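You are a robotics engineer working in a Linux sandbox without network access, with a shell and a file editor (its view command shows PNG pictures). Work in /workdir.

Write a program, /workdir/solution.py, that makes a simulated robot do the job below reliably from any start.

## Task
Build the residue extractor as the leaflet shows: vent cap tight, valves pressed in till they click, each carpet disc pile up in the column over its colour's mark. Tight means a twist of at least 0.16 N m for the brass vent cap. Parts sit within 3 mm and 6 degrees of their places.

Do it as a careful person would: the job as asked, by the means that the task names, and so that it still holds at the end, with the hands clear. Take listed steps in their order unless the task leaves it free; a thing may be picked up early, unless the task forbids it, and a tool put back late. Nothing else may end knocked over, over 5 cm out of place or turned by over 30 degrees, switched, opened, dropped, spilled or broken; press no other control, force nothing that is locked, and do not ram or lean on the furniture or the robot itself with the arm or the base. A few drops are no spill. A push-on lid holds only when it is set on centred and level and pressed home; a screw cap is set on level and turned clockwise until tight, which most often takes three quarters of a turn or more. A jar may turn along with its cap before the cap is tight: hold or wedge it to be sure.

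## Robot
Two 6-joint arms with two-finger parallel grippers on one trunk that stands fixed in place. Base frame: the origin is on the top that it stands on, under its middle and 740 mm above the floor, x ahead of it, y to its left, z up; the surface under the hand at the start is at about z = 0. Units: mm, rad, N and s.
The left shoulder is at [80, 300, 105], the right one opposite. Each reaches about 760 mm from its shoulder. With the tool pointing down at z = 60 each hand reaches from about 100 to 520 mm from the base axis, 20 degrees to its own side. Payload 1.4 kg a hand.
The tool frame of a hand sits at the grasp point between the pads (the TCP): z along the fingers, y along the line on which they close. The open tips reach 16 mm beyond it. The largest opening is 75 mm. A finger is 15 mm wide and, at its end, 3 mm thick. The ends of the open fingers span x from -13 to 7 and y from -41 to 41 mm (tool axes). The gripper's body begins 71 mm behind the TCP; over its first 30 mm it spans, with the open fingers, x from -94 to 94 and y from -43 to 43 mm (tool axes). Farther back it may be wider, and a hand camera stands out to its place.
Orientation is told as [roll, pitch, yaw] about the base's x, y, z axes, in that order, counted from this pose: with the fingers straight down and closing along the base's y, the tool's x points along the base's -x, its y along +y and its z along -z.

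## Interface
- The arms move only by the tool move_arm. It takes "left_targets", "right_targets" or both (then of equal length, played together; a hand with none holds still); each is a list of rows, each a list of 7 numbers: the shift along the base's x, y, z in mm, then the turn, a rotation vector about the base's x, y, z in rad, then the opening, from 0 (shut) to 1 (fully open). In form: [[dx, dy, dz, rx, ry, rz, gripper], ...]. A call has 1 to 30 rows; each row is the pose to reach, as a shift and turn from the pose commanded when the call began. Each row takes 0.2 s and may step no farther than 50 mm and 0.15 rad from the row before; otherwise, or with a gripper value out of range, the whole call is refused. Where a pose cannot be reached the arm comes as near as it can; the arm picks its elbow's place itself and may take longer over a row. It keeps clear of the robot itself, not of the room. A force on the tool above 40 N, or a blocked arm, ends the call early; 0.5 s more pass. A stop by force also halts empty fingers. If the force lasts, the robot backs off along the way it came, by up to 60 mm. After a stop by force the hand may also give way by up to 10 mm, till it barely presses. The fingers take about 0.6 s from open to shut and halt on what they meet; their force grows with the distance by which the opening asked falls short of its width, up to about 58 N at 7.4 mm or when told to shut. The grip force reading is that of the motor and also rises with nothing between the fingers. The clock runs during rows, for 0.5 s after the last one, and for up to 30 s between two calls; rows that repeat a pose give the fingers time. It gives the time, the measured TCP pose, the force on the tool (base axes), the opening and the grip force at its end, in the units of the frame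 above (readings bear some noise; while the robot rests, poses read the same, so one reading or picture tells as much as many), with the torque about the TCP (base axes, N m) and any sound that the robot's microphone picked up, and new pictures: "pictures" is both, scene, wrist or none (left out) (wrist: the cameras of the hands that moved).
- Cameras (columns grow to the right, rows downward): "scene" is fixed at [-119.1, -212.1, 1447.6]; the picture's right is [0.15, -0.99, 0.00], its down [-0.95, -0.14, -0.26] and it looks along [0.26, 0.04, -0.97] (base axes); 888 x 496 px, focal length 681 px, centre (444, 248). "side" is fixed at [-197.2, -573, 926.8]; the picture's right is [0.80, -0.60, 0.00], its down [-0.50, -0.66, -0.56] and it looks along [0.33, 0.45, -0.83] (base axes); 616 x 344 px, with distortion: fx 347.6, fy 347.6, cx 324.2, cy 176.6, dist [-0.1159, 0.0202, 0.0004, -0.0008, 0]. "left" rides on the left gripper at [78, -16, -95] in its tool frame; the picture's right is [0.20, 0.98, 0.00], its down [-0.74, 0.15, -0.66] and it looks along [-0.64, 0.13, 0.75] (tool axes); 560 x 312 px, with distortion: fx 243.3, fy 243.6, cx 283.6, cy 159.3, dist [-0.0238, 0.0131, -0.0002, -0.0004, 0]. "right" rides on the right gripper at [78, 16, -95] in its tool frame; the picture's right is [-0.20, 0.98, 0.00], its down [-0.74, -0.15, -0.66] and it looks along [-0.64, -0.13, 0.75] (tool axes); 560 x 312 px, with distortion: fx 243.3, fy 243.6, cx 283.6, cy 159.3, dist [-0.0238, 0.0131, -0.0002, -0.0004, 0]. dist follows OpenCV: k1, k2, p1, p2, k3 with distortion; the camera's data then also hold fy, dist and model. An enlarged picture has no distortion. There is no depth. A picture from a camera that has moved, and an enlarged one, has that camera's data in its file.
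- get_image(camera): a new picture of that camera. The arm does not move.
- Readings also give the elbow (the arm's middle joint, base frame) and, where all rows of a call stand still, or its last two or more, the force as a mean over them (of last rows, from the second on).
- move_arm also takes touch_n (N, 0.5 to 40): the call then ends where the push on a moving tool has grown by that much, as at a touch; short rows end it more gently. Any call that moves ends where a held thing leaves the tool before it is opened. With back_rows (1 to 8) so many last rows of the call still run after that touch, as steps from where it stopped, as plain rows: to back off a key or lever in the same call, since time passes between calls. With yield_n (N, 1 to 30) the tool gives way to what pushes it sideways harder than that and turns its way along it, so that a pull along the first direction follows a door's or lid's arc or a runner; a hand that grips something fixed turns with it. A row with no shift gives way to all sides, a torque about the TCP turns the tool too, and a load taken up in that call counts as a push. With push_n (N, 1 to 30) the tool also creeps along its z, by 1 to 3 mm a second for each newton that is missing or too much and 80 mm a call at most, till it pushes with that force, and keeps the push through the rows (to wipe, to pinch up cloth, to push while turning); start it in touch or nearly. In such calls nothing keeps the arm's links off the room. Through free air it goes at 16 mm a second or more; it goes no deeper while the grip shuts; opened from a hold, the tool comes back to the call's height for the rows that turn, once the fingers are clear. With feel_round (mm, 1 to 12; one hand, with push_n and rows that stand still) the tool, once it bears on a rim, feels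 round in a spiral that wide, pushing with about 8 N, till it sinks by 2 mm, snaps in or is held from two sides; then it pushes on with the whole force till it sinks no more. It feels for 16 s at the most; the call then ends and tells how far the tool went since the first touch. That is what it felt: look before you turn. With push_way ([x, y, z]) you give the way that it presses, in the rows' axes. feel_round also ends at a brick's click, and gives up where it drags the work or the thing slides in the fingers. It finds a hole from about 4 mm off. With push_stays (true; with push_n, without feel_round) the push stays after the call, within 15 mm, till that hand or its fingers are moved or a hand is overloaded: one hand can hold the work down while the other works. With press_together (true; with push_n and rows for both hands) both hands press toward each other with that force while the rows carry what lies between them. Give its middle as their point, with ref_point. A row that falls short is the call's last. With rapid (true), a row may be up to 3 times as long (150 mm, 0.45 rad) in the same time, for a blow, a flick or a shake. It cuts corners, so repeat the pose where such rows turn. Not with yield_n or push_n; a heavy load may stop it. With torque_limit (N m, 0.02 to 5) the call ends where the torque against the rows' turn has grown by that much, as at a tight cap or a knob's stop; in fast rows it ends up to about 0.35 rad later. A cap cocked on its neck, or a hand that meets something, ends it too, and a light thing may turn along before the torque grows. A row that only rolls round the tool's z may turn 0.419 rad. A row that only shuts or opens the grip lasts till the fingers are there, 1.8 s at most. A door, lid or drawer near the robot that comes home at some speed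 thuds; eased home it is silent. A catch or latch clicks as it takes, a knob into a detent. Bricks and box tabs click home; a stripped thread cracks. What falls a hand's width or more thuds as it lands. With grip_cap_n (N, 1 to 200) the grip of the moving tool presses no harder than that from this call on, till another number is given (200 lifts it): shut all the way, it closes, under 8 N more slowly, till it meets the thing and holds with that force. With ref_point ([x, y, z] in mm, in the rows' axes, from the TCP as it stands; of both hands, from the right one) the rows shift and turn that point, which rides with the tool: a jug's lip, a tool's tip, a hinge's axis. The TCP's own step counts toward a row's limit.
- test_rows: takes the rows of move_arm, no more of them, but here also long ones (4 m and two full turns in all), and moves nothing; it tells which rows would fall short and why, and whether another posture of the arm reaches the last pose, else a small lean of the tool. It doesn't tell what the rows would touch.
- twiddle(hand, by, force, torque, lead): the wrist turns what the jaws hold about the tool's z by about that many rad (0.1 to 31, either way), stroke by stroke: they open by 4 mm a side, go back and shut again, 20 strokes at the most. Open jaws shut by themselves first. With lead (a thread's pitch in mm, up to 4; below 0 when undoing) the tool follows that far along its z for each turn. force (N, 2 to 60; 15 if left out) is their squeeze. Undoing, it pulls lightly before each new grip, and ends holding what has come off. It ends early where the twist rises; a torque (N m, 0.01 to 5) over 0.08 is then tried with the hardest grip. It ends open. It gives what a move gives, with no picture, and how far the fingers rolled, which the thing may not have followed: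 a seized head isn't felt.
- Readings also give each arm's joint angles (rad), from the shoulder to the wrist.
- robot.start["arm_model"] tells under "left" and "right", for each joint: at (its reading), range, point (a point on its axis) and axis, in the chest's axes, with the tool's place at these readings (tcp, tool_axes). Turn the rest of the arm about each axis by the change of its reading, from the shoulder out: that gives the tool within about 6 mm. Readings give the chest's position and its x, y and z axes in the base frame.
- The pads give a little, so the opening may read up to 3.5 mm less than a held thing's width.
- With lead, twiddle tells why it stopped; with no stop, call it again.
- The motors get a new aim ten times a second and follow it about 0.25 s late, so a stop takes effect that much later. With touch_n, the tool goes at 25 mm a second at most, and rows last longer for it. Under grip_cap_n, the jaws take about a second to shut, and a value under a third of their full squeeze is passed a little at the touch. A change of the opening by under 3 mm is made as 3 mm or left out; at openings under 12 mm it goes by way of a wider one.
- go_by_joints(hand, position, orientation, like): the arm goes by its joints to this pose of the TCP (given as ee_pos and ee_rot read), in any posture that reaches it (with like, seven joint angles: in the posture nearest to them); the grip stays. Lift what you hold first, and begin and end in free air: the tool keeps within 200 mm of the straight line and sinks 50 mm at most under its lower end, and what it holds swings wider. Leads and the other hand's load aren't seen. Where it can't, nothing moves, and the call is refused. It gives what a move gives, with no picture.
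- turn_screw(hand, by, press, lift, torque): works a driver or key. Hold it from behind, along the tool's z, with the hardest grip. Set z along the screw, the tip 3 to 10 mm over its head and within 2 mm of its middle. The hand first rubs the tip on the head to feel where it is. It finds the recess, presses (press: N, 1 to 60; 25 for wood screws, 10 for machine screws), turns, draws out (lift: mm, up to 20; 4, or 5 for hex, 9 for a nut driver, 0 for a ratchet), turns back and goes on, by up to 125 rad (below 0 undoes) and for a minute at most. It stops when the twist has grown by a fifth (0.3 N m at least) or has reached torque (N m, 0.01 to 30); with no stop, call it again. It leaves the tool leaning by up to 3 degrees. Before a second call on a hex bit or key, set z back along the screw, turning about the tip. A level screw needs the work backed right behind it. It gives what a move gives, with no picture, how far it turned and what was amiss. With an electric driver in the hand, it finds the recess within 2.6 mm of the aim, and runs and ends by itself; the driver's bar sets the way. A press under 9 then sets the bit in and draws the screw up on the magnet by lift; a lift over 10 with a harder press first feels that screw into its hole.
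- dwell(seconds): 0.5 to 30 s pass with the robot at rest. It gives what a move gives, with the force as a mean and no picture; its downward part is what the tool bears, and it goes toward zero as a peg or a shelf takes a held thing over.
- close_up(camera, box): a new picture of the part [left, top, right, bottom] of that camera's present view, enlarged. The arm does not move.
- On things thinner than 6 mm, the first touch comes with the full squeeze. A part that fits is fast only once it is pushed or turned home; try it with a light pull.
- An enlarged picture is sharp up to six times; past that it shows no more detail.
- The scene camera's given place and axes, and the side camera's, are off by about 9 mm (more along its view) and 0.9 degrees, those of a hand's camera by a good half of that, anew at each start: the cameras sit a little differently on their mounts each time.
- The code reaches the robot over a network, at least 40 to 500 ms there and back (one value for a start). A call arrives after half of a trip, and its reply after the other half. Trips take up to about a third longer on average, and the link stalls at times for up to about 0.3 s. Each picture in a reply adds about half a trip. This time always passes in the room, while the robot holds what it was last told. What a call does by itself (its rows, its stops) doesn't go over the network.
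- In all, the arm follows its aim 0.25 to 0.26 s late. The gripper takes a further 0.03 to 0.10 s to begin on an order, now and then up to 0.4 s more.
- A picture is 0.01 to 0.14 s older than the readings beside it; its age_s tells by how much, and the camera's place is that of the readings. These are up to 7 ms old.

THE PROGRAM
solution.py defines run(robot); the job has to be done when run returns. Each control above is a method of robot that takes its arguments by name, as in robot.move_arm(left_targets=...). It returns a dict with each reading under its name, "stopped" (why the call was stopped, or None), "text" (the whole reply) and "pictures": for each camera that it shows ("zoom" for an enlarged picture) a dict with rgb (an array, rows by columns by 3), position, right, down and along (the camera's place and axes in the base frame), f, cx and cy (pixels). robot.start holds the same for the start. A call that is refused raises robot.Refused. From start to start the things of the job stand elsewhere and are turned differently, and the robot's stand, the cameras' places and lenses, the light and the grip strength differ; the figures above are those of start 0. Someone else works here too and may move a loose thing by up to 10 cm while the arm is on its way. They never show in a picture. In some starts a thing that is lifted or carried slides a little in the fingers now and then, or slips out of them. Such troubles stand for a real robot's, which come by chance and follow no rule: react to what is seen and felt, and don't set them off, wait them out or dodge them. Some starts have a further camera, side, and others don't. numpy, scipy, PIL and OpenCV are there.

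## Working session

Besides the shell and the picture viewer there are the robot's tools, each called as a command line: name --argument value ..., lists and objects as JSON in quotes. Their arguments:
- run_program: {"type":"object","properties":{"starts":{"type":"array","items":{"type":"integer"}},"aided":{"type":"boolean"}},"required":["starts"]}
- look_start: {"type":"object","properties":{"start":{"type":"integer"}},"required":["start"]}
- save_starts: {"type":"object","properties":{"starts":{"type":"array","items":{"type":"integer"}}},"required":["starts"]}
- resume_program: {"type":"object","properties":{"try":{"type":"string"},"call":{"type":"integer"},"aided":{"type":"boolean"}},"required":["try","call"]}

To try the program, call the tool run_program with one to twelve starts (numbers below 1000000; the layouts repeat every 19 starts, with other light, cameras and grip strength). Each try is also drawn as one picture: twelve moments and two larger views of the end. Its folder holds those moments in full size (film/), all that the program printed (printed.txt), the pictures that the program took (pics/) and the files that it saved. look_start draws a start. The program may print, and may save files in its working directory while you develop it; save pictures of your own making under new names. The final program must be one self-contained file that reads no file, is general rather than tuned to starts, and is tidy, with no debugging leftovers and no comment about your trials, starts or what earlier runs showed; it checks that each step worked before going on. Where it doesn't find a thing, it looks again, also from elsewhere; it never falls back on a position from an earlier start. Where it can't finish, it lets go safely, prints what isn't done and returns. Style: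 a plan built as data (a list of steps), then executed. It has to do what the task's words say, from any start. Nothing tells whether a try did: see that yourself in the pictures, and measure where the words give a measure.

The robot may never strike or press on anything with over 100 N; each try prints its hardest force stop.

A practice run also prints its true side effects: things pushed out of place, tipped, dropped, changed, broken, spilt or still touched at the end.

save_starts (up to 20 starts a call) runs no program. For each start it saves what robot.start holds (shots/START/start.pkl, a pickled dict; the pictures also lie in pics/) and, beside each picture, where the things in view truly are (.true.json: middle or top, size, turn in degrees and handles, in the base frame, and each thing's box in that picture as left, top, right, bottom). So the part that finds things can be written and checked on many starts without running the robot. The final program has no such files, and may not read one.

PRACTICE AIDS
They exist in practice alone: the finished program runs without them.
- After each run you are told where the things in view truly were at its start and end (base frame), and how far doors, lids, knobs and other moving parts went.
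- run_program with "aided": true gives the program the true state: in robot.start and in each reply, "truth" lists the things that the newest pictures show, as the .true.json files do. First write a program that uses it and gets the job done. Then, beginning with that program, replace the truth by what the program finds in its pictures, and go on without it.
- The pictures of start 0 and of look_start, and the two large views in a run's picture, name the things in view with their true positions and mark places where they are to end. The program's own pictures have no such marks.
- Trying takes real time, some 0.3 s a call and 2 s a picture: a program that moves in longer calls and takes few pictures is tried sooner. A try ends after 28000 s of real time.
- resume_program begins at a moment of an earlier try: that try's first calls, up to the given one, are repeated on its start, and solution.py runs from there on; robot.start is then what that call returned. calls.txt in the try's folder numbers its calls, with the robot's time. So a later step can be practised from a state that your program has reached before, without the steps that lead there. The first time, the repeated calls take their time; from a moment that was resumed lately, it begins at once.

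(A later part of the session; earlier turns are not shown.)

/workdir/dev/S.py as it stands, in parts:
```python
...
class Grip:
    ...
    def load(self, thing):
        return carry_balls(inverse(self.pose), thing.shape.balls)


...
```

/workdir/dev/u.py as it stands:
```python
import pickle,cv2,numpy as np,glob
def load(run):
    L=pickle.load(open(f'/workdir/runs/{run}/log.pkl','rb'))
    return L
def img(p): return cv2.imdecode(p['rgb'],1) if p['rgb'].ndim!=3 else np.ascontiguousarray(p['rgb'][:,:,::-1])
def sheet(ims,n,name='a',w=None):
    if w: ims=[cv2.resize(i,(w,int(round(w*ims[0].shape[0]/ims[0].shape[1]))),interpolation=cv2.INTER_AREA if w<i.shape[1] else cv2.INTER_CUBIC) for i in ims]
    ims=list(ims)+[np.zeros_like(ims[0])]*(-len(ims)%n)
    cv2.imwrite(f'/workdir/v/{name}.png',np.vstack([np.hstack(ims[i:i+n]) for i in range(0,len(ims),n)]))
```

```bash
cd /workdir/src; cat p10_scout.py
```

```text
# ----------------------------------------------------------- finding the things

STOCK = {"base": 1, "leaflet": 1, "rack": 1, "lid": 1, "plate": 1, "strip": 1,
         "cap": 1, "valve": 4, "column": 4, "disc": 4, "vial": 4}
SURE_MERIT = 0.48


def around(point):
    """Points over a place, which a camera has to see to look at it."""
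    return point + np.array([(0, 0, 25), (14, 0, 10), (-14, 0, 10), (0, 14, 10), (0, -14, 10)])


@dataclass
class Sighting:
    """A resting pose with its sigmas, and the fit that began there (seen: in the camera's frame)."""
    merit: float
    kind: str
    start: np.ndarray
    sigmas: list
    camera: Node
    seen: np.ndarray
    fit: Fit

    @property
    def pose(self):
        return self.camera.pose @ self.seen


class Scout:
    """Searches the table, first with the fixed cameras and then with those of the hands."""

    def __init__(self, cell):
        self.cell, self.leads, self.lost, self.looks = cell, [], [], np.zeros(len(SPOTS))
        self.unsettled = True

    def missing(self, small=None):
        return [kind for kind, count in STOCK.items()
                if len(self.cell.all_of(kind)) < count and small in (None, kind in RESTING_TILTS)]

    def is_taken(self, shape, pose):
        """Whether a shape at this pose would stand inside something else."""
        balls = carry_balls(pose, shape.balls)
        balls[:, :3] = (balls[:, :3] + carry(pose, shape.middle)) / 2
        return Solids.join([STAND] + [thing.solids for thing in self.cell.things]).clearance(balls) < -1.5

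    def footing(self, kind, pose, eye):
        """A resting pose, raised onto any flat thing that lies under it, and its sigmas."""
        shape = SHAPES[kind]
        if kind not in RESTING_TILTS:
            return pose, [5, 5, 0.15, 0.002, 0.002, 0.05]
        centre = carry(pose, shape.middle)
        flats = Solids.join([thing.solids for thing in self.cell.all_of("plate", "strip", "foot")])
        probe = np.array([[*centre[:2], 1.0, 0]])
        if flats.clearance(probe + [0, 0, 3, 0]) < 0:
            pose = shifted(pose, (eye - centre) * SLAB / (eye - centre)[2])
        if flats.clearance(probe) < (14 if abs(pose[2, 2]) > 0.9 else shape.radius):
            return pose, [4, 4, 3.5, 0.22, 0.22, 0.15]
        return pose, [4, 4, 0.25, 0.015, 0.015, 0.1]

    def sightings(self, view, kinds, spots):
        """What shows of these kinds of things near the spots."""
        blockers, found = self.cell.blockers(view, slack=10.0), []
        pixels, depths = view.project(spots + UP * 15)
        spots = spots[view.inside(pixels, -10) & (depths > 50) & (depths < view.focal / 0.3)]
        clear = spots[~blockers.hide(spots + UP * 24, view.eye)]
        for kind in kinds if len(clear) else ():
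            shape, tried = SHAPES[kind], []
            near = busy_spots(view, clear, kind) if kind in RESTING_TILTS else spots
            for pose in likely_poses(view, kind, near) if len(near) else ():
                pose, sigmas = self.footing(kind, pose, view.eye)
                if (len(tried) >= 12 or any(np.abs(carry(pose - past, np.eye(3) * 20)).max() < 4 for past in tried)
                        or self.is_taken(shape, pose) or not has_its_colours(view, shape, pose, blockers)):
                    continue
                tried.append(pose)
                prior = np.diag(np.square(np.add(sigmas, [0, 0, 0.04 * shape.radius, 0.01, 0.01, 0])))
                fit = fit_shape(view, shape, pose, prior, blockers, 1 if kind in RESTING_TILTS else 3)
                whole = Trace(view, shape, fit.pose, NOTHING, cropped=False)
                merit = fit.merit * min(1.0, 0.3 + fit.count / max(len(whole), 40))
                if merit > 0.33 and has_its_colours(view, shape, fit.pose, blockers):
                    seen = inverse(view.camera.pose) @ fit.pose
                    found.append(Sighting(merit, kind, pose, sigmas, view.camera, seen, fit))
        return found

    def adopt(self, sightings, least=SURE_MERIT):
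        """Takes the best sightings for what is missing, and keeps the weaker ones as leads."""
        cell, adopted = self.cell, []
        for sighting in sorted(sightings, key=lambda s: (s.kind in ("strip", "vial"), -s.merit)):
            kind, shape = sighting.kind, SHAPES[sighting.kind]
            if self.is_taken(shape, sighting.pose) or self.is_taken(shape, sighting.start):
                continue
            if sighting.merit < least or kind not in self.missing():
                self.leads.append((sighting.merit, kind, carry(sighting.pose, shape.middle)))
                continue
            sigmas = [30, 30, *sighting.sigmas[2:]]
            thing = next((thing for thing in self.lost if thing.kind == kind), None)
            if thing:
                self.lost.remove(thing)
                thing.put(sighting.start, sigmas)
            else:
                thing = Thing(cell.filter, kind, sighting.start, sigmas)
            fit = replace(sighting.fit, twist=twist_between(thing.pose, sighting.pose, thing.centre))
            cell.filter.absorb(thing, sighting.camera, shape, fit)
            thing.sights = [sighting.camera.pose[:3, 3] - thing.centre]
            cell.things.append(thing)
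            adopted.append(thing)
        return adopted

    def forget(self, thing):
        """Gives up where a thing was thought to be; the search for it begins there."""
        self.cell.things.remove(thing)
        self.lost.append(thing)
        thing.misses, thing.pile, self.unsettled = 0, None, True
        self.looks[norm(SPOTS[:, :2] - thing.centre[:2], axis=1) < 130] = 0

    def doubt(self, point, reach):
        """Marks the loose things around a mishap for another look."""
        self.unsettled = True
        for thing in self.cell.all_of(*HOLDS):
            if not thing.parent and norm(thing.points[:, :2] - point[:2], axis=1).min() < reach:
                thing.sights = thing.sights[-1:]

    def overview(self, view):
        """Looks for the large things in a view, and for how far the bare table goes."""
        cell = self.cell
        cell.take_bearings(view)
        self.adopt(self.sightings(view, self.missing(small=False), SPOTS), 0.42)
        if np.trace(cell.filter.relation(cell.things[0], view.camera, view.eye)[1][3:, 3:]) < 0.025 ** 2:
            cell.room.widen(bare_table(view, cell.blockers(view, slack=15.0)))

    def sweep(self, name, wanted=True):
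        """Searches the wanted spots that a camera has in sight, tile by tile."""
        cell, view = self.cell, self.cell.picture(name)
        self.overview(view)
        kinds, found = self.missing(small=True), []
        pixels, depths = view.project(SPOTS + UP * 20)
        todo = np.flatnonzero(wanted & view.inside(pixels, 8) & (depths > 60) & (depths < view.focal / 0.3))
        todo = todo[~cell.blockers(view, slack=20.0).hide(SPOTS[todo] + UP * 24, view.eye)]
        while kinds and len(todo):
            first = todo[np.argmin(pixels[todo] @ [0.3, 1])]
            scale = view.focal / depths[first]
            tile = view.size / np.clip(1.5 / scale, 1, 5)
            margin = min(36 * scale, tile[1] / 4)
            band = todo[np.abs(pixels[todo, 1] - pixels[first, 1] - tile[1] / 2 + margin) <= tile[1] / 2 - margin + 1]
            corner = np.array([max(pixels[band, 0].min(), pixels[first, 0] - tile[0] + 2 * margin), pixels[first, 1]])
            corner = np.clip(corner - margin, 0, view.size - tile)
            inner = (np.clip(np.abs(pixels[todo] - corner - tile / 2) - tile / 2 + margin - 1, 0, None) == 0)
            inner |= np.abs(pixels[todo] - view.size / 2) > view.size / 2 - margin
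            done = (inner & (np.abs(pixels[todo] - corner - tile / 2) < tile / 2)).all(1) | (todo == first)
            found += self.sightings(cell.picture(name, np.r_[corner, corner + tile]), kinds, SPOTS[todo[done]])
            self.looks[todo[done]] += 1
            todo = todo[~done]
        self.adopt(found)

    def confirm(self, name, thing, least=0.42):
        """Checks a thing in an enlarged picture; if it isn't there, searches the place afresh."""
        cell = self.cell
        view = cell.zoom(name, thing.points, 14)
        seen = cell.observe(view, thing, least if thing.kind in HOLDS else 0.0)
        if seen and (not thing.small or has_its_colours(view, thing.shape, thing.pose, cell.blockers(view, [thing]))):
            self.note_pile(view, thing)
            return
        thing.misses += 1
        if thing.kind in HOLDS or thing.misses > 1:
            self.forget(thing)
            if thing.small:
                self.examine(name, thing.centre)
            else:
                self.overview(cell.picture(name))

    def examine(self, name, point, reach=35.0):
        """Takes a close look at one place for any small part that is missing."""
        view = self.cell.zoom(name, np.array([point * [1, 1, 0], point * [1, 1, 0] + UP * 50]), reach)
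        spots = SPOTS[norm(SPOTS[:, :2] - point[:2], axis=1) < reach]
        for thing in self.adopt(self.sightings(view, self.missing(small=True), spots), 0.42):
            self.note_pile(view, thing)
        self.leads = [lead for lead in self.leads if norm(lead[2][:2] - point[:2]) > 25]

    def note_pile(self, view, thing):
        if thing.kind == "disc":
            top, flank, _ = patch_colours(view, thing.shape, thing.pose, self.cell.blockers(view, [thing]))
            thing.pile = next((pile for pile in (top, thing.pile, flank) if pile is not None), None)

    def inspect(self, hand):
        """Checks whatever is still in doubt and lies in good sight of a hand's camera."""
        cell, view = self.cell, self.cell.picture(hand.name)
        cell.find_fingers(hand, view)
        if not cell.take_bearings(view):
            return
        for thing in sorted(cell.things, key=lambda thing: norm(thing.centre - view.eye)):
            sight = view.eye - thing.centre
            news = all(angle_between(sight, past) > 0.3 or norm(past) > 560 for past in thing.sights)
            if (news and not thing.confirmed and thing.kind != "foot" and norm(sight) < min(520, 1.8 * sight[2])
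                    and cell.share_in_sight(view, thing) > 0.85):
                self.confirm(hand.name, thing)

    def recheck(self, hand, thing):
        """Looks whether a part that a hand hovers over, and its neighbours, are still in place."""
        cell, view, place = self.cell, self.cell.picture(hand.name), thing.centre
        seen = cell.take_bearings(view)
        self.confirm(hand.name, thing, SURE_MERIT)
        for other in cell.all_of(*HOLDS):
            if (other not in (thing, *seen) and not other.parent and norm(other.centre - place) < 170
                    and cell.share_in_sight(view, other) > 0.9 and not cell.observe(view, other)):
                self.confirm(hand.name, other)
        if thing not in cell.things:
            self.sweep(hand.name, norm(SPOTS - place, axis=1) < 130)

    def read_marks(self):
        """The names of the colours that are marked on the base, station by station."""
        cell, sights = self.cell, []
        for _ in range(4):
            base = cell.all_of("base")[0]
            marks = carry(base.pose, [(x, -53, DECK) for x in STATIONS])
            hand = self.visit(marks.mean(0), sights)
            view = cell.zoom(hand.name if hand else "scene", marks, 30)
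            cell.observe(view, base)
            colours = patch_colours(view, base.shape, base.pose, cell.blockers(view, [base]))[:4]
            names = name_piles(colours)
            if sum(colour is not None and tint_of(colour) == name for colour, name in zip(colours, names)) >= 3:
                return names
            sights.append(view.eye - marks.mean(0))
        raise Trouble("the colour marks could not be read")

    def visit(self, point, sights=()):
        """Brings the nearer hand that can see a point from a new side to it, and returns that hand."""
        def preference(joints, ways):
            return from_above(joints, ways) + sum(3.0 * (ways @ unit(sight) > 0.92) for sight in sights)

        for hand in sorted(self.cell.hands, key=lambda hand: norm(arm_root(hand.side) - point)):
            self.cell.park(self.cell.other(hand))
            if self.cell.face(hand, around(point), preference):
                self.inspect(hand)
                return hand
        return None

    def survey(self):
        """Finds all the things, and calibrates the arms and cameras by looking at them."""
        cell = self.cell
        for name in cell.fixed:
            self.overview(cell.lenses[name])
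        for swivels in ((0.9, 1.3), (-0.3, -0.25)):
            if self.missing():
                for hand, swivel in zip(cell.hands, swivels):
                    cell.park(hand, swivel)
                self.sweep("scene", self.looks == 0)
        for hand, swivel in itertools.product(cell.hands, (0, -0.7, 0.3)):
            if {"base", "leaflet"} & set(self.missing()):
                cell.park(cell.other(hand))
                cell.travel(hand, np.array([hand.side * swivel, -0.55, 1.75, 1.45, 0, 0]), ceiling=PARTS_HEIGHT)
                self.overview(cell.picture(hand.name))
        if "base" in self.missing():
            raise Trouble("the extractor's base was not found")
        middle = cell.all_of("base")[0].centre
        for hand in cell.hands:
            cell.park(cell.other(hand))
            for roll in (0.0, -0.9, 0.9):
                if cell.face(hand, around(middle),
                             lambda joints, ways: from_above(joints, ways) + np.abs(joints[:, 5] - roll)):
                    self.inspect(hand)
            cell.find_fingers(hand, cell.zoom(hand.name, carry(hand.pose, [[0, 45, 15], [0, -45, 15], [0, 0, -20]])))
        self.complete()

    def complete(self, visits=20):
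        """Goes on looking till every part is found and confirmed."""
        cell, visited = self.cell, []
        for _ in range(visits):
            wanted = set(self.missing()) & {"base", *HOLDS}
            places = [(thing.centre, thing.sights) for thing in cell.all_of(*HOLDS) if not thing.confirmed]
            places += [(point, ()) for _, kind, point in sorted(self.leads, key=lambda lead: -lead[0])
                       if kind in wanted][:1]
            places = [place for place in places if sum(norm(place[0] - past) < 30 for past in visited) < 2]
            if not places and not wanted:
                break
            point, sights = places[0] if places else (self.least_searched(), ())
            visited.append(point)
            hand = self.visit(point, sights)
            for _, kind, lead in self.leads if hand else ():
                if kind in self.missing(small=True) and norm(lead - point) < 60:
                    self.examine(hand.name, lead)
                    break
            if hand and set(self.missing()) & {"base", *HOLDS}:
                self.sweep(hand.name, norm(SPOTS - point, axis=1) < 260)
            self.leads = [lead for lead in self.leads if norm(lead[2] - point) > 30]
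            self.looks[norm(SPOTS - point, axis=1) < 100] += 1
        self.unsettled = False

    def least_searched(self):
        """The place among the known things around which the least has been searched."""
        known = np.array([thing.centre for thing in self.cell.all_of("base", *HOLDS) + self.lost])
        apart = norm(SPOTS[:, None, :2] - known[:, :2], axis=2).min(1)
        free = Solids.join([STAND] + [thing.solids for thing in self.cell.all_of("base", "leaflet")])
        worth = 0.15 ** self.looks * np.exp(-(apart / 170) ** 2) * (free.heights(SPOTS + UP * 5).max(0).min(0) > 5)
        near = norm(SPOTS[::3, None] - SPOTS, axis=2) < 70
        return SPOTS[::3][np.argmax(worth[::3] * (near @ worth))] + UP * 15
```

```bash
cd /workdir/src; cat p11_carry.py
```

```text
# ------------------------------------------------------ planning grips and carries

@dataclass(frozen=True)
class Hold:
    """A place on a part's axis where the pads can bear, and how the tool may lean there."""
    width: float
    span: tuple
    heights: tuple
    leans: range
    depths: tuple = (12.5, 9.0)
    spin: float = 0.0
    cost: float = 0.0


HOLDS = {
    "cap": [Hold(27.4, (0, 15), (10,), range(-144, 150, 8)), Hold(27.4, (0, 15), (5,), range(112, 250, 8))],
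    "vial": [Hold(22, (0, 56), (50, 45), range(-56, 100, 8))],
    "valve": [Hold(19, (11, 34), (27, 23), range(-96, 140, 8))],
    "column": [Hold(28.8, (54.6, CUP_RIM), (60.5,), range(-96, 140, 8))],
    "disc": [Hold(19.5, (0, 13), (10, 7), range(-144, 150, 8), (13.5, 11.5)),
             Hold(20.9, (0, 13), (4.5, 2.5), range(112, 250, 8), (13.5, 11.5))],
    "rack": [Hold(5.6, (30, 61.7), (53,), range(-32, 48, 8), (9.0,), spin=np.pi / 2),
             Hold(26.8, (30, 61.7), (53,), range(-32, 48, 8), (9.0,), cost=0.6)],
    "lid": [Hold(27.6, (LID_PLATE, LID_RIDGE), (22.5, 24.5), range(-32, 48, 8), (12.5, 10.5))],
}
STEADY_TILTS = {"valve": (90,), "column": (82,), "vial": (0,), "disc": (0, 90), "cap": (0, 90)}
TRIP_COST, MOST_TRIPS, LIFT = 1.5, 3, 30.0


@dataclass
class Grip:
    """The tool's pose in the frame of the part that it holds, at a height on the part's axis."""
    pose: np.ndarray
    width: float
    height: float
    cost: float = 0.0

    @property
    def lean(self):
        return angle_between(self.pose[:3, 2], -UP)

    @property
    def lever(self):
        """How far the wrist is from the part's axis."""
        return norm(carry(self.pose, np.negative(LINKS[5]) - LINKS[3])[:2])

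    def load(self, thing):
        return carry_balls(inverse(self.pose), thing.shape.balls)


def pad_contact(tool, hold):
    """The length of the held axis that lies on the pads, allowing for a miss."""
    x, _, z = carry(inverse(tool), np.outer(np.arange(*hold.span, 0.5), UP)).T
    return min(0.5 * np.sum((z + dz < FINGER_TIP) & (z + dz > -8) & (x + dx < FINGER_FRONT)
                            & (x + dx > np.maximum(finger_back(z + dz), -13)))
               for dx, dz in ((1.2, 0), (-1.2, 0), (0, 1.2)))


@lru_cache(maxsize=None)
def grips_of(kind):
    grips, solids = [], SHAPES[kind].solids
    for hold in HOLDS[kind]:
        for height, lean, depth in itertools.product(hold.heights, hold.leans, hold.depths):
            pad = (max(-3, (FINGER_FRONT + finger_back(depth)) / 2), 0, depth)
            tool = (frame(UP * height) @ turn(2, hold.spin) @ turn(1, -math.radians(lean))
                    @ frame(axes=FINGERS_DOWN) @ inverse(frame(pad)))
            body = np.vstack([finger_balls(round(hold.width + 8)), palm_balls(1), palm_balls(-1)])
            contact = pad_contact(tool, hold)
            if contact >= 3.5 and solids.clearance(carry_balls(tool, body)) > 1:
                grips.append(Grip(tool, hold.width, height, hold.cost + 0.08 * max(0, 12 - contact)))
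    return grips


def equivalents(kind, pose):
    """The poses in which a part fills the same place; of a lying one, some have their y level."""
    if kind not in RESTING_TILTS:
        return pose @ np.array([turn(2, 0), turn(2, np.pi)])
    if abs(pose[2, 2]) < 0.97:
        pose = pose @ turn(2, math.atan2(pose[2, 1], pose[2, 0]))
    spins = range(0, 360, 15) if abs(pose[2, 2]) > 0.5 else (0, 15, 165, 180, 195, 345)
    return pose @ np.array([turn(2, math.radians(spin)) for spin in spins])


def turned_like(kind, pose, model):
    """Among the poses that fill the same place as a part's, the one turned most like a model."""
    if kind in RESTING_TILTS:
        return frame(pose[:3, 3], swing(model[:3, 2], pose[:3, 2]) @ model[:3, :3])
    return pose if pose[:3, 0] @ model[:3, 0] > 0 else pose @ turn(2, np.pi)


@dataclass
class Stance:
    """The tool at a part, the height from which it comes down, and the fingers' opening."""
    cost: float = math.inf
    tool: np.ndarray = None
    part: np.ndarray = None
    rise: float = 0.0
    opening: float = 0.0

    @property
    def above(self):
        return shifted(self.tool, UP * self.rise)

    def raised(self, space, load=None):
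        return replace(self, rise=space.headroom(self.tool, self.opening, load, self.rise))


class Berth:
    """The ways in which one arm can hold a part at a place, and come straight up off it.

    The place is a list of poses, any of which will do at its price. The cost
    of a grip is a lower bound until its stance has been worked out.
    """

    def __init__(self, space, grips, poses, prices=0.0, rise=LIFT, gaps=(8.0, 4.0), push=0.0):
        self.space, self.grips, self.poses, self.rise, self.gaps, self.push = space, grips, poses, rise, gaps, push
        self.tools = poses @ np.array([grip.pose for grip in grips])[:, None]
        joints, above = (solve_joints(space.side, shifted(self.tools, UP * height)) for height in (0, rise))
        self.rough = np.maximum(posture_cost(space.hand, joints), posture_cost(space.hand, above))
        self.rough += prices + space.hand.wariness(self.tools)
        tips = finger_balls(round(grips[-1].width + 2 * gaps[-1]))[:20] + [0, 0, 0, 0.8]
        balls = np.vstack([tips, palm_balls(space.side) + [0, 0, 0, 2]])
        lowest = (self.tools[..., 2, :3] @ balls[:, :3].T - balls[:, 3]).min(-1) + self.tools[..., 2, 3]
        self.rough[(lowest < 0) | (np.abs(above - joints).max(-1) > 1.0)] = math.inf
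        self.costs, self.stances = self.rough.min(1), {}

    def stance(self, index):
        if index not in self.stances:
            best = Stance()
            for pose in np.argsort(self.rough[index])[:40]:
                for rank, gap in enumerate(self.gaps):
                    cost = self.rough[index, pose] + 0.5 * rank
                    if cost < best.cost - 0.15:
                        stance = Stance(cost, self.tools[index, pose], self.poses[pose], self.rise,
                                        self.grips[index].width + 2 * gap)
                        stance.cost += 3.0 * crowding(self.space, stance) + 2.5 * self.is_cramped(stance)
                        best = stance if stance.cost < best.cost else best
            self.stances[index], self.costs[index] = best, best.cost
        return self.stances[index]

    def is_cramped(self, stance):
        """Whether the aim for the downward push would lie beyond a stop or in the robot's body."""
        if not self.push:
            return False
        joints = solve_joints(self.space.side, stance.tool)
        aim = joints + self.space.hand.bias(joints, -UP * self.push, carry(inverse(stance.tool), stance.part[:3, 3]))
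        return joint_room(aim) < 0 or self.space.gaps(aim, stance.opening)[2] < 10

    def ban(self, index):
        self.stances[index], self.costs[index] = Stance(), math.inf


def crowding(space, stance, least=0.8):
    """From 0 with ample room around the way down to 1 with none; infinite if it is blocked."""
    path = solve_joints(space.side, np.array([shifted(stance.tool, UP * height)
                                              for height in (0, *spaced([0], [stance.rise], 12)[:, 0])]))
    if joint_room(path).min() < 0:
        return math.inf
    room = 9.0
    for joints in path:
        room = space.clearance(joints, stance.opening, limit=room, floor=False)
        if room < least:
            return math.inf
    near_body = min(space.gaps(joints, stance.opening)[2] for joints in path[[0, -1]]) < 24
    return (1 - room / 9) ** 2 + (space.hand.objection(path[::-1], stance.opening) if near_body else 0.0)


def free_spots(cell, kind, count=10, away=()):
    """Places on the bare table, among the known things, at which a part can be set down."""
    solids = Solids.join([STAND] + [thing.solids for thing in cell.things if not thing.held])
    spots = SPOTS[norm(SPOTS - [280, 0, 0], axis=1) < 560]
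    room = np.min([solids.heights(spots + UP * z).max(0).min(0) for z in (4, 40)], axis=0) - SHAPES[kind].radius
    known = ConvexHull([thing.centre[:2] for thing in cell.things]).equations
    outside = np.maximum(0, (spots[:, :2] @ known[:, :2].T + known[:, 2]).max(1))
    costs = np.abs(spots - [280, 0, 0]) @ [1 / 300, 1 / 250, 0] - np.minimum(room, 50) / 25 + outside / 40
    costs[(room < 10) | (outside > 90)] = math.inf
    for point in away:
        costs[norm(spots[:, :2] - point[:2], axis=1) < 90 + SHAPES[kind].radius] = math.inf
    found = []
    while len(found) < count and costs.min() < math.inf:
        found.append(spots[np.argmin(costs)])
        costs[norm(spots - found[-1], axis=1) < 70] = math.inf
    return found


def shelves(cell, kind, away=()):
    """Where a part can be left on the table: how it rests, and poses and prices for letting go."""
    found = []
    for spot, tilt in itertools.product(free_spots(cell, kind, away=away), STEADY_TILTS.get(kind, (0,))):
        leans, risk = (0, -5, 5, -10, 10) if tilt else (0,), 0.6 if tilt and kind in ("disc", "cap") else 0.0
        for yaw in np.arange(8 if tilt else 1 if kind in RESTING_TILTS else 4) * np.pi / 4:
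            poses = [equivalents(kind, shifted(resting(kind, tilt + lean, yaw), spot)) for lean in leans]
            found.append((poses[0], np.vstack(poses), np.repeat(np.abs(leans) / 12 + risk, len(poses[0]))))
    return found


@dataclass
class Trip:
    """One hand's trip with a part, which ends at its goal or, short of that, on the table."""
    hand: Hand
    thing: Thing
    grip: Grip
    take: Stance
    put: Stance
    final: bool


class Relay:
    """Finds how the hands get one of some like parts to a goal, if need be by way of the table.

    The goal makes berths of a space and the grips; without one, any free place will do.
    """

    def __init__(self, cell, things, goal=None, away=()):
        self.cell, self.things, self.goal, self.away = cell, things, goal, away
        self.kind, self.grips = things[0].kind, grips_of(things[0].kind)
        self.spaces = [self.space(hand, things if len(things) == 1 else ()) for hand in cell.hands]
        self.takes = [[Berth(self.space(hand, [thing]), self.grips, equivalents(self.kind, thing.pose))
                       for thing in things] for hand in cell.hands]
        self.puts = [[goal(space, self.grips)] if goal else [] for space in self.spaces]

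    def space(self, hand, without):
        return Space(self.cell, hand, without, postures=[self.cell.parking(self.cell.other(hand))])

    def first_trip(self):
        cost, trip = self.search() if self.goal else (math.inf, None)
        if cost > TRIP_COST + 3.5:
            for rests, poses, prices in shelves(self.cell, self.kind, self.away):
                for space, takes, puts in zip(self.spaces, self.takes, self.puts):
                    takes.append(Berth(space, self.grips, rests))
                    puts.append(Berth(space, self.grips, poses, prices, gaps=(6.0, 3.0)))
            cost, trip = self.search()
        return trip

    def cheapest(self):
        """The cheapest legs by the costs known so far, each as hand, grip and two berths."""
        takes, puts = (np.array([[berth.costs for berth in row] for row in rows]) for rows in (self.takes, self.puts))
        sources, goals = len(self.things), 1 if self.goal else puts.shape[1]
        reached = np.r_[np.zeros(sources), np.full(takes.shape[1] - sources, math.inf)]
        trail = []
        for _ in range(MOST_TRIPS if self.goal else 1):
            held = reached[:, None] + takes
            total = held.min(1, keepdims=True) + puts + [grip.cost + TRIP_COST for grip in self.grips]
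            reached = np.r_[np.full(sources, math.inf), total.min((0, 2))[goals:]]
            trail.append((held, total))
        del trail[1 + int(np.argmin([total[:, :goals].min() for _, total in trail])):]
        place = int(np.argmin(trail[-1][1].min((0, 2))[:goals]))
        cost, legs = trail[-1][1][:, place].min(), []
        for held, total in reversed(trail) if cost < math.inf else ():
            hand, grip = np.unravel_index(np.argmin(total[:, place]), total[:, place].shape)
            origin = int(np.argmin(held[hand, :, grip]))
            legs.insert(0, (hand, grip, self.takes[hand][origin], self.puts[hand][place]))
            place = origin - sources + goals
        return cost, legs

    def search(self):
        """The cost of the best relay that holds up to a closer check, and its first trip."""
        best, detours = (math.inf, None), 0
        for _ in range(1500):
            bound, legs = self.cheapest() if self.puts[0] else (math.inf, [])
            cost = sum(TRIP_COST + self.grips[grip].cost + take.stance(grip).cost + put.stance(grip).cost
                       for _, grip, take, put in legs) if legs else math.inf
            best = min(best, (cost, legs), key=lambda item: item[0])
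            if best[0] > bound + 0.3:
                continue
            if not best[1] or detours > 10:
                break
            side, index, take, put = best[1][0]
            trip = self.trip(side, index, take, put, bool(self.goal) and len(best[1]) == 1)
            blocked = self.blocked_berth(trip, take, put)
            if not blocked:
                return best[0], trip
            blocked.ban(index)
            best, detours = (math.inf, None), detours + 1
        return math.inf, None

    def trip(self, side, index, take, put, final):
        thing, grip = self.things[self.takes[side].index(take)], self.grips[index]
        stances = [berth.stance(index).raised(take.space, grip.load(thing)) for berth in (take, put)]
        return Trip(self.cell.hands[side], thing, grip, *stances, final)

    def blocked_berth(self, trip, take, put):
        """The berth, if any, to which there is no path through the air."""
        hand, load = trip.hand, trip.grip.load(trip.thing)
        start, end = (solve_joints(hand.side, stance.above) for stance in (trip.take, trip.put))
        if self.space(hand, ()).route(hand.joints, start, max(hand.opening, trip.take.opening)) is None:
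            return take
        return put if take.space.route(start, end, trip.grip.width, load) is None else None
```

```bash
cd /workdir/dev; cat d1.py; cat lg.sh; ls ../runs/026_start248 ../runs/026_start248/cp | head -40; ./lg.sh 026_start248 100 200 | head -70
```

```text
import pickle,cv2,numpy as np,glob,time,json,os,traceback,functools
import S
from S import *
from u import sheet
cv2.setNumThreads(1)
np.set_printoptions(suppress=True,linewidth=200,precision=2)
TAP=None
def fmt(x):
    if isinstance(x,(float,np.floating)): return f'{x:.2f}'
    if isinstance(x,S.Thing): return f'{x.kind}@{x.centre.round().astype(int).tolist()}'.replace(' ','')
    if isinstance(x,S.Hand): return x.name
    if isinstance(x,np.ndarray): return str(x.round(2)) if x.size<=7 else (f'T{x[:3,3].round(1)}z{x[:3,2].round(2)}' if x.shape==(4,4) else f'<{x.shape}>')
    if isinstance(x,(list,tuple)): return '['+' '.join(map(fmt,x[:8]))+']'
    if isinstance(x,(str,int,bool,type(None),np.bool_,np.integer)): return str(x)
    return '<'+type(x).__name__+'>'
def say(*a):
    s=' '.join(map(fmt,a))
    if TAP: print(f'[{TAP.n} {TAP.t:.0f}s]',s,file=TAP.out)
    else: print(s)
S.say=say
def draw(v,items,scale=1,im=None):
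    if im is None: im=cv2.resize(np.ascontiguousarray(v.image[:,:,::-1]),None,fx=scale,fy=scale,interpolation=cv2.INTER_CUBIC)
    for it in items:
        sh,T=it[:2]; col=it[2] if len(it)>2 else (0,0,255); bl=it[3] if len(it)>3 else NOTHING
        for p in Trace(v,sh,T,bl,4/scale**.5,2000).pixels: cv2.circle(im,tuple(np.round(((p+.5)*scale-.5)*16).astype(int)),7,col,-1,cv2.LINE_AA,4)
    return im
def label(im,s,y=16,col=(0,255,255)):
    cv2.putText(im,s,(4,y),0,.5,(0,0,0),3); cv2.putText(im,s,(4,y),0,.5,col,1); return im
def truthpose(t):
    n=t['name'].split()[-1]; c=np.array(t['centre']); R=turn(2,np.radians(t['yaw']))
    if n=='valve' or t['tilt']: R=R@turn(1,np.radians(t['tilt']))
    return n,frame(c)@R@frame([0,0,-t['size'][2]/2])
def truth_of(layout): return json.load(open(f'/workdir/shots/{layout%19}/pics/000_scene.true.json'))['things']
class Tap:
    def __init__(s,robot):
        global TAP; TAP=s; s.r=robot; s.start=robot.start; s.Refused=robot.Refused; s.n=0; s.k=0; s.t=0; s.log=[]; s.truth=robot.start.get('truth')
        for d in ('dbg','snap'): os.makedirs(d,exist_ok=True)
        s.out=open('out.txt','w',buffering=1); s.t0=time.time()
    def __getattr__(s,m):
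        def f(**k):
            r=getattr(s.r,m)(**k); s.n+=1; s.t=r.get('time_s',s.t); s.last=r; s.log.append((m,k,{a:b for a,b in r.items() if a!='pictures'}))
            if r.get('truth'): s.truth=r['truth']
            ex=[l for l in r['text'].split('\n') if not l.startswith(('left','right','time_s','chest','head pan','stops so far'))] if m not in('close_up','get_image','test_rows') else []
            if r['stopped'] or ex: say('  !',m,r['stopped'],ex)
            return r
        return f
    def dump(s): say('cpu',time.process_time(),'wall',time.time()-s.t0); pickle.dump(s.log,open('log.pkl','wb'))
S.View.__getstate__=lambda s:{k:v for k,v in s.__dict__.items() if k not in('image','smooth','levels','dbg','flattened')}
S.Cell.__getstate__=lambda s:{k:v for k,v in s.__dict__.items() if k!='robot'}
_pic=S.Cell.picture
def picture(self,name,box=None):
    v=_pic(self,name,box)
    if TAP:
        if not hasattr(TAP,'keep'): cv2.imwrite(f'dbg/{TAP.n:04d}.jpg',v.image[:,:,::-1])
        TAP.k+=1; pickle.dump((self,name,TAP.k),open(f'snap/{TAP.n:04d}.pkl','wb')); v.n=TAP.n; v.name=name
    return v
S.Cell.picture=picture
def rundir(run): return glob.glob(f'/workdir/runs/{run}*')[0]
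def snap(run,n):
    d=rundir(run); c,name,k=pickle.load(open(f'{d}/snap/{n:04d}.pkl','rb')); f=sorted((f for f in glob.glob(f'{d}/pics/*.png') if '/000_' not in f),key=lambda f:int(f.split('/')[-1].split('_')[0]))[k-1]
    p=json.load(open(f[:-3]+'json')); p['rgb']=cv2.imread(f)[:,:,::-1]; v=View(p,c.lenses[name].camera); v.name=name; return c,v
def overlay(view,shape,pose,blockers,text,good):
    if not TAP or not hasattr(view,'n'): return
    if not hasattr(view,'dbg'): view.dbg=None; view.lab=0
    view.dbg=draw(view,[(shape,pose,(0,0,255) if good else (255,0,0),blockers)],728/view.size[0],view.dbg); view.lab+=1
    label(view.dbg,f'{view.n} {text}',16*view.lab); cv2.imwrite(f'dbg/{view.n:04d}.jpg',view.dbg)
_fit=S.Cell.fit; _obs=S.Cell.observe; FITS=[]; STAT=[]
def fit(self,view,thing,*a,**k):
    f=_fit(self,view,thing,*a,**k); FITS.append(f); return f
def observe(self,view,thing,*a,**k):
    FITS.clear(); bl=self.blockers(view,[thing]); cam=view.camera.pose; r=_obs(self,view,thing,*a,**k); n=FITS[0]; w=FITS[-1]; f=w if r and r==w.merit and r!=n.merit else n
    STAT.append((thing.kind,r,f is not n,n.surprise,view.focal,getattr(view,'name','')))
    if f.count:
        overlay(view,thing.shape,view.camera.pose@inverse(cam)@f.pose,bl,f'{thing.kind} {f.merit:.2f} s{f.surprise:.0f}',r>0)
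        say('      fit' if r else '      NOFIT',getattr(view,'name',''),thing.kind,f'm {n.merit:.2f}/{w.merit:.2f}{" WIDE" if f is not n else ""} n {f.count} sur {f.surprise:.0f} {1/f.grain:.1f}px',(f.twist*[1,1,1,57.3,57.3,57.3]).round(1))
    return r
S.Cell.fit=fit; S.Cell.observe=observe
def traced(cls,*names,indent='  ',result=False):
    for name in names:
        def wrap(fn,name=name):
            @functools.wraps(fn)
            def g(self,*a,**k):
                if not result: say(indent+name,*a,*k.values())
                r=fn(self,*a,**k)
                if result: say(indent+name,*a,'->',r)
                return r
            return g
        setattr(cls,name,wrap(getattr(cls,name)))
_s=S.Scout.sightings
def sightings(self,view,kinds,spots):
    f=_s(self,view,kinds,spots)
    for x in sorted(f,key=lambda x:-x.merit)[:8]: overlay(view,SHAPES[x.kind],x.pose,NOTHING,f'{x.kind}? {x.merit:.2f}',x.merit>.48)
    if f: say('    sightings',*[f'{x.kind}{x.merit:.2f}@{carry(x.pose,SHAPES[x.kind].middle)[:2].round().astype(int).tolist()}'.replace(' ','') for x in sorted(f,key=lambda x:-x.merit)[:6]])
    return f
S.Scout.sightings=sightings
traced(S.Scout,'sweep','confirm','examine','inspect','visit'); traced(S.Cell,'face',result=True)
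def compare(c,layout):
    for tt in truth_of(layout):
        k,p=truthpose(tt); t=min(c.all_of(k),key=lambda t:norm(t.centre-tt['centre']),default=None)
        if t is None: say('  MISSING',tt['name'],tt['centre']); continue
        e=t.centre-tt['centre']; a=np.degrees(angle_between(t.pose[:3,2],p[:3,2]))
        say('  BAD' if norm(e)>6 or a>8 else '  ok ',tt['name'],tt['centre'],tt['tilt'],'err',e.round(1),a,'conf',t.confirmed,tint_of(t.pile) if t.pile is not None else '')
def start_number(): return int(os.getcwd().split('start')[-1].split('_')[0])

_ab=S.Filter.absorb
def absorb(self,node,camera,shape,fit,slack=1.):
    if slack>1: say('      group',len(shape.members),f'm {fit.merit:.2f} n {fit.count} sur {fit.surprise:.0f}',(fit.twist*[1,1,1,57.3,57.3,57.3]).round(1))
    return _ab(self,node,camera,shape,fit,slack)
S.Filter.absorb=absorb
traced(S.Scout,'forget')
#!/bin/bash
# lg.sh RUN from to [all]
f=$(ls -d /workdir/runs/$1*|head -1)/out.txt
if [ -z "$4" ]; then awk -F'[][ ]' -v a=$2 -v b=$3 '$2>=a && $2<=b' $f | grep -v "      fit \|back_off\|None \[stops so far: [0-9]*\]" | cut -c1-${W:-150}; else awk -F'[][ ]' -v a=$2 -v b=$3 '$2>=a && $2<=b' $f | cut -c1-${W:-150}; fi
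../runs/026_start248:
calls.txt
cp
dbg
film
film.png
log.pkl
out.txt
pics
printed.txt
snap
solution.py

../runs/026_start248/cp:
0092.pkl
0135.pkl
0279.pkl
0418.pkl
0565.pkl
0644.pkl
0678.pkl
0719.pkl
0758.pkl
0799.pkl
0843.pkl
0886.pkl
0933.pkl
1014.pkl
1225.pkl
1275.pkl
1311.pkl
1356.pkl
1418.pkl
1509.pkl
1542.pkl
1586.pkl
1623.pkl
1657.pkl
1804.pkl
1950.pkl
[104 201s]     steer [1.3 0.1 1.5] [-0.4 -0.5  0.2] -> [ 0.5 -0.1  0.8] in 4
[105 203s]     pinch 26.50 of 27.40 F 20.00
[106 205s]   insert left <Seat> <Stance>
[108 213s]   face right <(12, 3)> <function> [[-1.15  0.77  0.77  1.02 -0.05 -0.09] [-1.15  0.76  0.92  0.91 -0.06 -0.09]] -> False
[108 213s]   watchers left <Seat> <Stance> -> [left scene side]
[109 213s]       group 3 m 0.69 n 403 sur 10 [-1.3  3.  -2.7  0.3 -0.1  1. ]
[111 213s]       NOFIT side foot m 0.84/0.85 n 17 sur 0 0.3px [ 0.2 -0.2  0.1  0.   0.   0. ]
[114 213s]       NOFIT scene cap m 0.47/0.60 n 15 sur 14 2.9px [-2.9  3.5  1.8  0.3  0.2  0. ]
[114 213s]     placing cap aside 1.70 lean 1.74 depth -28.46 seen [base cap]
[115 218s]   line_up left [left scene side] <Seat>
[118 222s]     steer [  1.2  -1.3 -14.1] [-0.1 -0.1 -0. ] -> [ 0.3 -0.3 -0.8] in 3
[121 222s]     placing cap aside 0.29 lean 0.85 depth -5.44 seen [base cap]
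[122 225s]     steer [-0.1 -0.3 -2.4] [-1.1 -0.   0. ] -> [-0.2  0.1 -1. ] in 1
[125 225s]     placing cap aside 0.37 lean 0.89 depth -4.79 seen [base cap]
[129 229s]     placing cap aside 1.46 lean 0.90 depth 5.50 seen [base cap]
[129 229s]   enter left [left scene side] <Seat> -> True
[135 235s]     placing cap aside 0.17 lean 0.76 depth 6.69 seen [base cap]
[135 235s]   verify <Seat> cap@[291,-197,94] [left scene side] -> True
[135 235s] ===== screw the vent cap tight cpu 36.11
[144 257s]     steer [-0.3  0.1 -0.5] [-0.2  0.1 -0.1] -> [-0.3  0.1 -0.5] in 0
[145 259s]     pinch 26.40 of 27.40 F 29.00
[148 268s]   stroke right cap@[291,-197,94] <Grip> <(26, 4, 4)> -> 0.22
[151 276s]     placing cap aside 0.28 lean 0.86 depth 7.44 seen [base cap]
[153 278s]     steer [ 1.5 -0.9  1.3] [-0.5  0.4  0.2] -> [-0.6  0.2  0.8] in 1
[154 280s]     pinch 26.30 of 27.40 F 24.40
[157 289s]   stroke right cap@[291,-197,93] <Grip> <(26, 4, 4)> -> 0.14
[160 297s]     placing cap aside 0.27 lean 0.49 depth 8.26 seen [base cap]
[162 299s]     steer [ 0.5 -0.5 -1.4] [-1.   0.4  1. ] -> [ 0.4 -0.5 -0.4] in 1
[163 302s]     pinch 26.00 of 27.40 F 24.60
[166 310s]   stroke right cap@[291,-197,93] <Grip> <(26, 4, 4)> -> 0.09
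[169 318s]     placing cap aside 0.26 lean 0.65 depth 8.71 seen [base cap]
[171 320s]     steer [-1.   0.4 -1.4] [-0.3  0.7  0.5] -> [-0.6  0.4 -0.6] in 1
[172 322s]     pinch 26.40 of 27.40 F 24.00
[175 330s]   stroke right cap@[291,-197,92] <Grip> <(26, 4, 4)> -> 0.15
[178 338s]     placing cap aside 0.22 lean 0.90 depth 9.52 seen [base cap]
[181 341s]     steer [ 1.7 -0.3 -0. ] [-0.7  0.6  0.4] -> [-0.   0.1 -0.3] in 2
[182 343s]     pinch 26.50 of 27.40 F 24.00
[185 352s]   stroke right cap@[291,-197,91] <Grip> <(26, 4, 4)> -> 0.13
[188 360s]     placing cap aside 0.21 lean 0.85 depth 10.09 seen [base cap]
[191 364s]     steer [ 0.8  1.4 -0.6] [-0.3  0.9  0.9] -> [-0.1 -0.4  0.1] in 2
[192 366s]     pinch 26.40 of 27.40 F 24.20
[195 374s]   stroke right cap@[291,-197,91] <Grip> <(26, 4, 4)> -> 0.04
[198 382s]     placing cap aside 0.17 lean 0.90 depth 10.49 seen [base cap]
[200 385s]     steer [ 1.  -0.3  0.4] [-0.7  0.6  0.8] -> [ 0.3 -0.1  0.5] in 1
```

```bash
cd /workdir/runs; cat 026_start248/printed.txt | head -30; head -c 1500 026_start248/calls.txt; python - <<'E'
import json
t=json.load(open('/workdir/shots/1/pics/000_scene.true.json'))
print(t.keys())
for x in t['things']: print(x)
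E
cat /workdir/dev/t92.py
```

```text
Trouble: the cap does not get tight
Trouble: the cap does not get tight
Trouble: the cap does not get tight
Trouble: the left arm did not get where it was sent
Trouble: the left arm did not get where it was sent
Trouble: the disc would not go in
The extractor is built.
1 1.0 s go_by_joints
2 2.0 s go_by_joints
3 10.6 s go_by_joints
4 14.0 s move_arm
5 15.0 s go_by_joints
6 19.0 s move_arm
7 19.3 s get_image
8 20.1 s close_up
9 23.3 s close_up
10 24.7 s close_up
11 28.9 s close_up
12 30.2 s close_up
13 32.0 s close_up
14 32.8 s close_up
15 35.7 s close_up
16 36.3 s close_up
17 37.6 s close_up
18 41.0 s close_up
19 44.9 s go_by_joints
20 47.9 s move_arm
21 48.9 s go_by_joints
22 53.9 s move_arm
23 54.2 s get_image
24 55.0 s close_up
25 56.2 s go_by_joints
26 59.4 s move_arm
27 59.7 s get_image
28 60.3 s close_up
29 60.8 s close_up
30 61.3 s close_up
31 62.5 s go_by_joints
32 68.4 s move_arm
33 68.6 s get_image
34 69.2 s close_up
35 69.7 s close_up
36 70.2 s close_up
37 70.7 s close_up
38 71.1 s close_up
39 72.3 s go_by_joints
40 79.0 s move_arm
41 81.7 s move_arm
42 82.7 s go_by_joints
43 86.4 s move_arm
44 86.7 s get_image
45 88.1 s go_by_joints
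46 94.5 s move_arm
47 94.9 s get_image
48 96.3 s go_by_joints
49 103.1 s move_arm
50 105.0 s move_arm
51 105.4 s get_image
52 106.0 s close_up
53 107.2 s go_by_joints
54 111.2 s move_arm
55 112.2 s go_by_joints
56 115.6 s move_arm
57 115.9 s get_image
58 116.5 s close_up
59 117.0 s close_up
60 117.5 s close_up
61 118.7 s go_by_joints
62 122.1 s move_arm
63 123.2 s go_by_joints
64 128.9 s move_arm
65 129.2 s get_image
66 129.8 s close_up
67 130.2 s close_up
68 131.5 s go_by_joints
69 136.9 s move_arm
70 137.2 s get_image
71 137.6 s close_up
72 138.9 s go_by_joints
73 142.8 s move_arm
74 143.2 s get_imdict_keys(['time_s', 'things'])
{'name': 'orange vial rack', 'centre': [410.0, 114.0, 31.0], 'size': [178.0, 60.0, 62.0], 'yaw': 180.0, 'tilt': 0, 'foot_top_z': [0.0, 62.0], 'box': [362, 78, 442, 157]}
{'name': 'white extractor lid', 'centre': [419.0, -110.0, 21.0], 'size': [192.0, 74.0, 41.0], 'yaw': 100.0, 'tilt': 0, 'foot_top_z': [0.0, 41.0], 'box': [434, 147, 531, 229]}
{'name': 'collecting vial', 'centre': [130.0, -394.0, 28.0], 'size': [22.0, 22.0, 56.0], 'yaw': 101.0, 'tilt': 0, 'foot_top_z': [0.0, 56.0]}
{'name': 'filter column', 'centre': [158.0, 196.0, 34.0], 'size': [29.0, 29.0, 67.0], 'yaw': 11.0, 'tilt': 0, 'foot_top_z': [0.0, 67.0], 'box': [271, 162, 291, 179]}
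{'name': 'blue carpet disc', 'centre': [448.0, -434.0, 7.0], 'size': [21.0, 21.0, 13.0], 'yaw': 69.0, 'tilt': 0, 'foot_top_z': [0.0, 13.0], 'box': [600, 283, 612, 293]}
{'name': 'collecting vial', 'centre': [170.0, -91.0, 28.0], 'size': [22.0, 22.0, 56.0], 'yaw': 49.0, 'tilt': 0, 'foot_top_z': [0.0, 56.0], 'box': [382, 262, 396, 274]}
{'name': 'filter column', 'centre': [379.0, 254.0, 42.0], 'size': [29.0, 29.0, 67.0], 'yaw': 3.0, 'tilt': 0, 'foot_top_z': [8.0, 75.0], 'box': [329, 61, 346, 82]}
{'name': 'yellow carpet disc', 'centre': [134.0, -163.0, 7.0], 'size': [21.0, 21.0, 13.0], 'yaw': -53.0, 'tilt': 0, 'foot_top_z': [0.0, 13.0], 'box': [398, 300, 409, 311]}
{'name': 'collecting vial', 'centre': [287.0, -278.0, 28.0], 'size': [22.0, 22.0, 56.0], 'yaw': 35.0, 'tilt': 0, 'foot_top_z': [0.0, 56.0], 'box': [490, 286, 504, 297]}
{'name': 'filter column', 'centre': [290.0, 343.0, 34.0], 'size': [29.0, 29.0, 67.0], 'yaw': 121.0, 'tilt': 0, 'foot_top_z': [0.0, 67.0], 'box': [267, 63, 287, 85]}
{'name': 'red carpet disc', 'centre': [143.0, -348.0, 7.0], 'size': [21.0, 21.0, 13.0], 'yaw': -48.0, 'tilt': 0, 'foot_top_z': [0.0, 13.0]}
{'name': 'collecting vial', 'centre': [456.0, -343.0, 28.0], 'size': [22.0, 22.0, 56.0], 'yaw': 161.0, 'tilt': 0, 'foot_top_z': [0.0, 56.0]}
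{'name': 'filter column', 'centre': [432.0, 38.0, 34.0], 'size': [29.0, 29.0, 67.0], 'yaw': 137.0, 'tilt': 0, 'foot_top_z': [0.0, 67.0], 'box': [427, 119, 442, 138]}
{'name': 'green carpet disc', 'centre': [433.0, -243.0, 7.0], 'size': [21.0, 21.0, 13.0], 'yaw': -98.0, 'tilt': 0, 'foot_top_z': [0.0, 13.0]}
{'name': 'teal flow valve', 'centre': [149.0, 14.0, 10.0], 'size': [19.0, 19.0, 34.0], 'yaw': 5.0, 'tilt': 90, 'foot_top_z': [0.0, 19.0], 'box': [340, 230, 355, 247]}
{'name': 'teal flow valve', 'centre': [161.0, 267.0, 10.0], 'size': [19.0, 19.0, 34.0], 'yaw': 85.0, 'tilt': 90, 'foot_top_z': [0.0, 19.0], 'box': [256, 141, 271, 157]}
import pickle,sys,re,numpy as np
np.set_printoptions(suppress=True,linewidth=200,precision=2)
for run in sys.argv[1:]:
    L=pickle.load(open(f'/workdir/runs/{run}/log.pkl','rb'))
    print(run)
    for l in open(f'/workdir/runs/{run}/out.txt'):
        m=re.match(r'\[(\d+) .*stroke (\w+) .* (\S+)$',l)
        if m:
            n,h=int(m[1]),m[2]
            print(n,m[3],' | '.join(f"{L[i][2][h+'_moment'][2]:.2f} Fz{L[i][2][h+'_force'][2]:.0f}" for i in range(n-4,n)), L[n-2][2][h+'_finger_force'],L[n-2][2][h+'_opening'])
            if n>300: break
```

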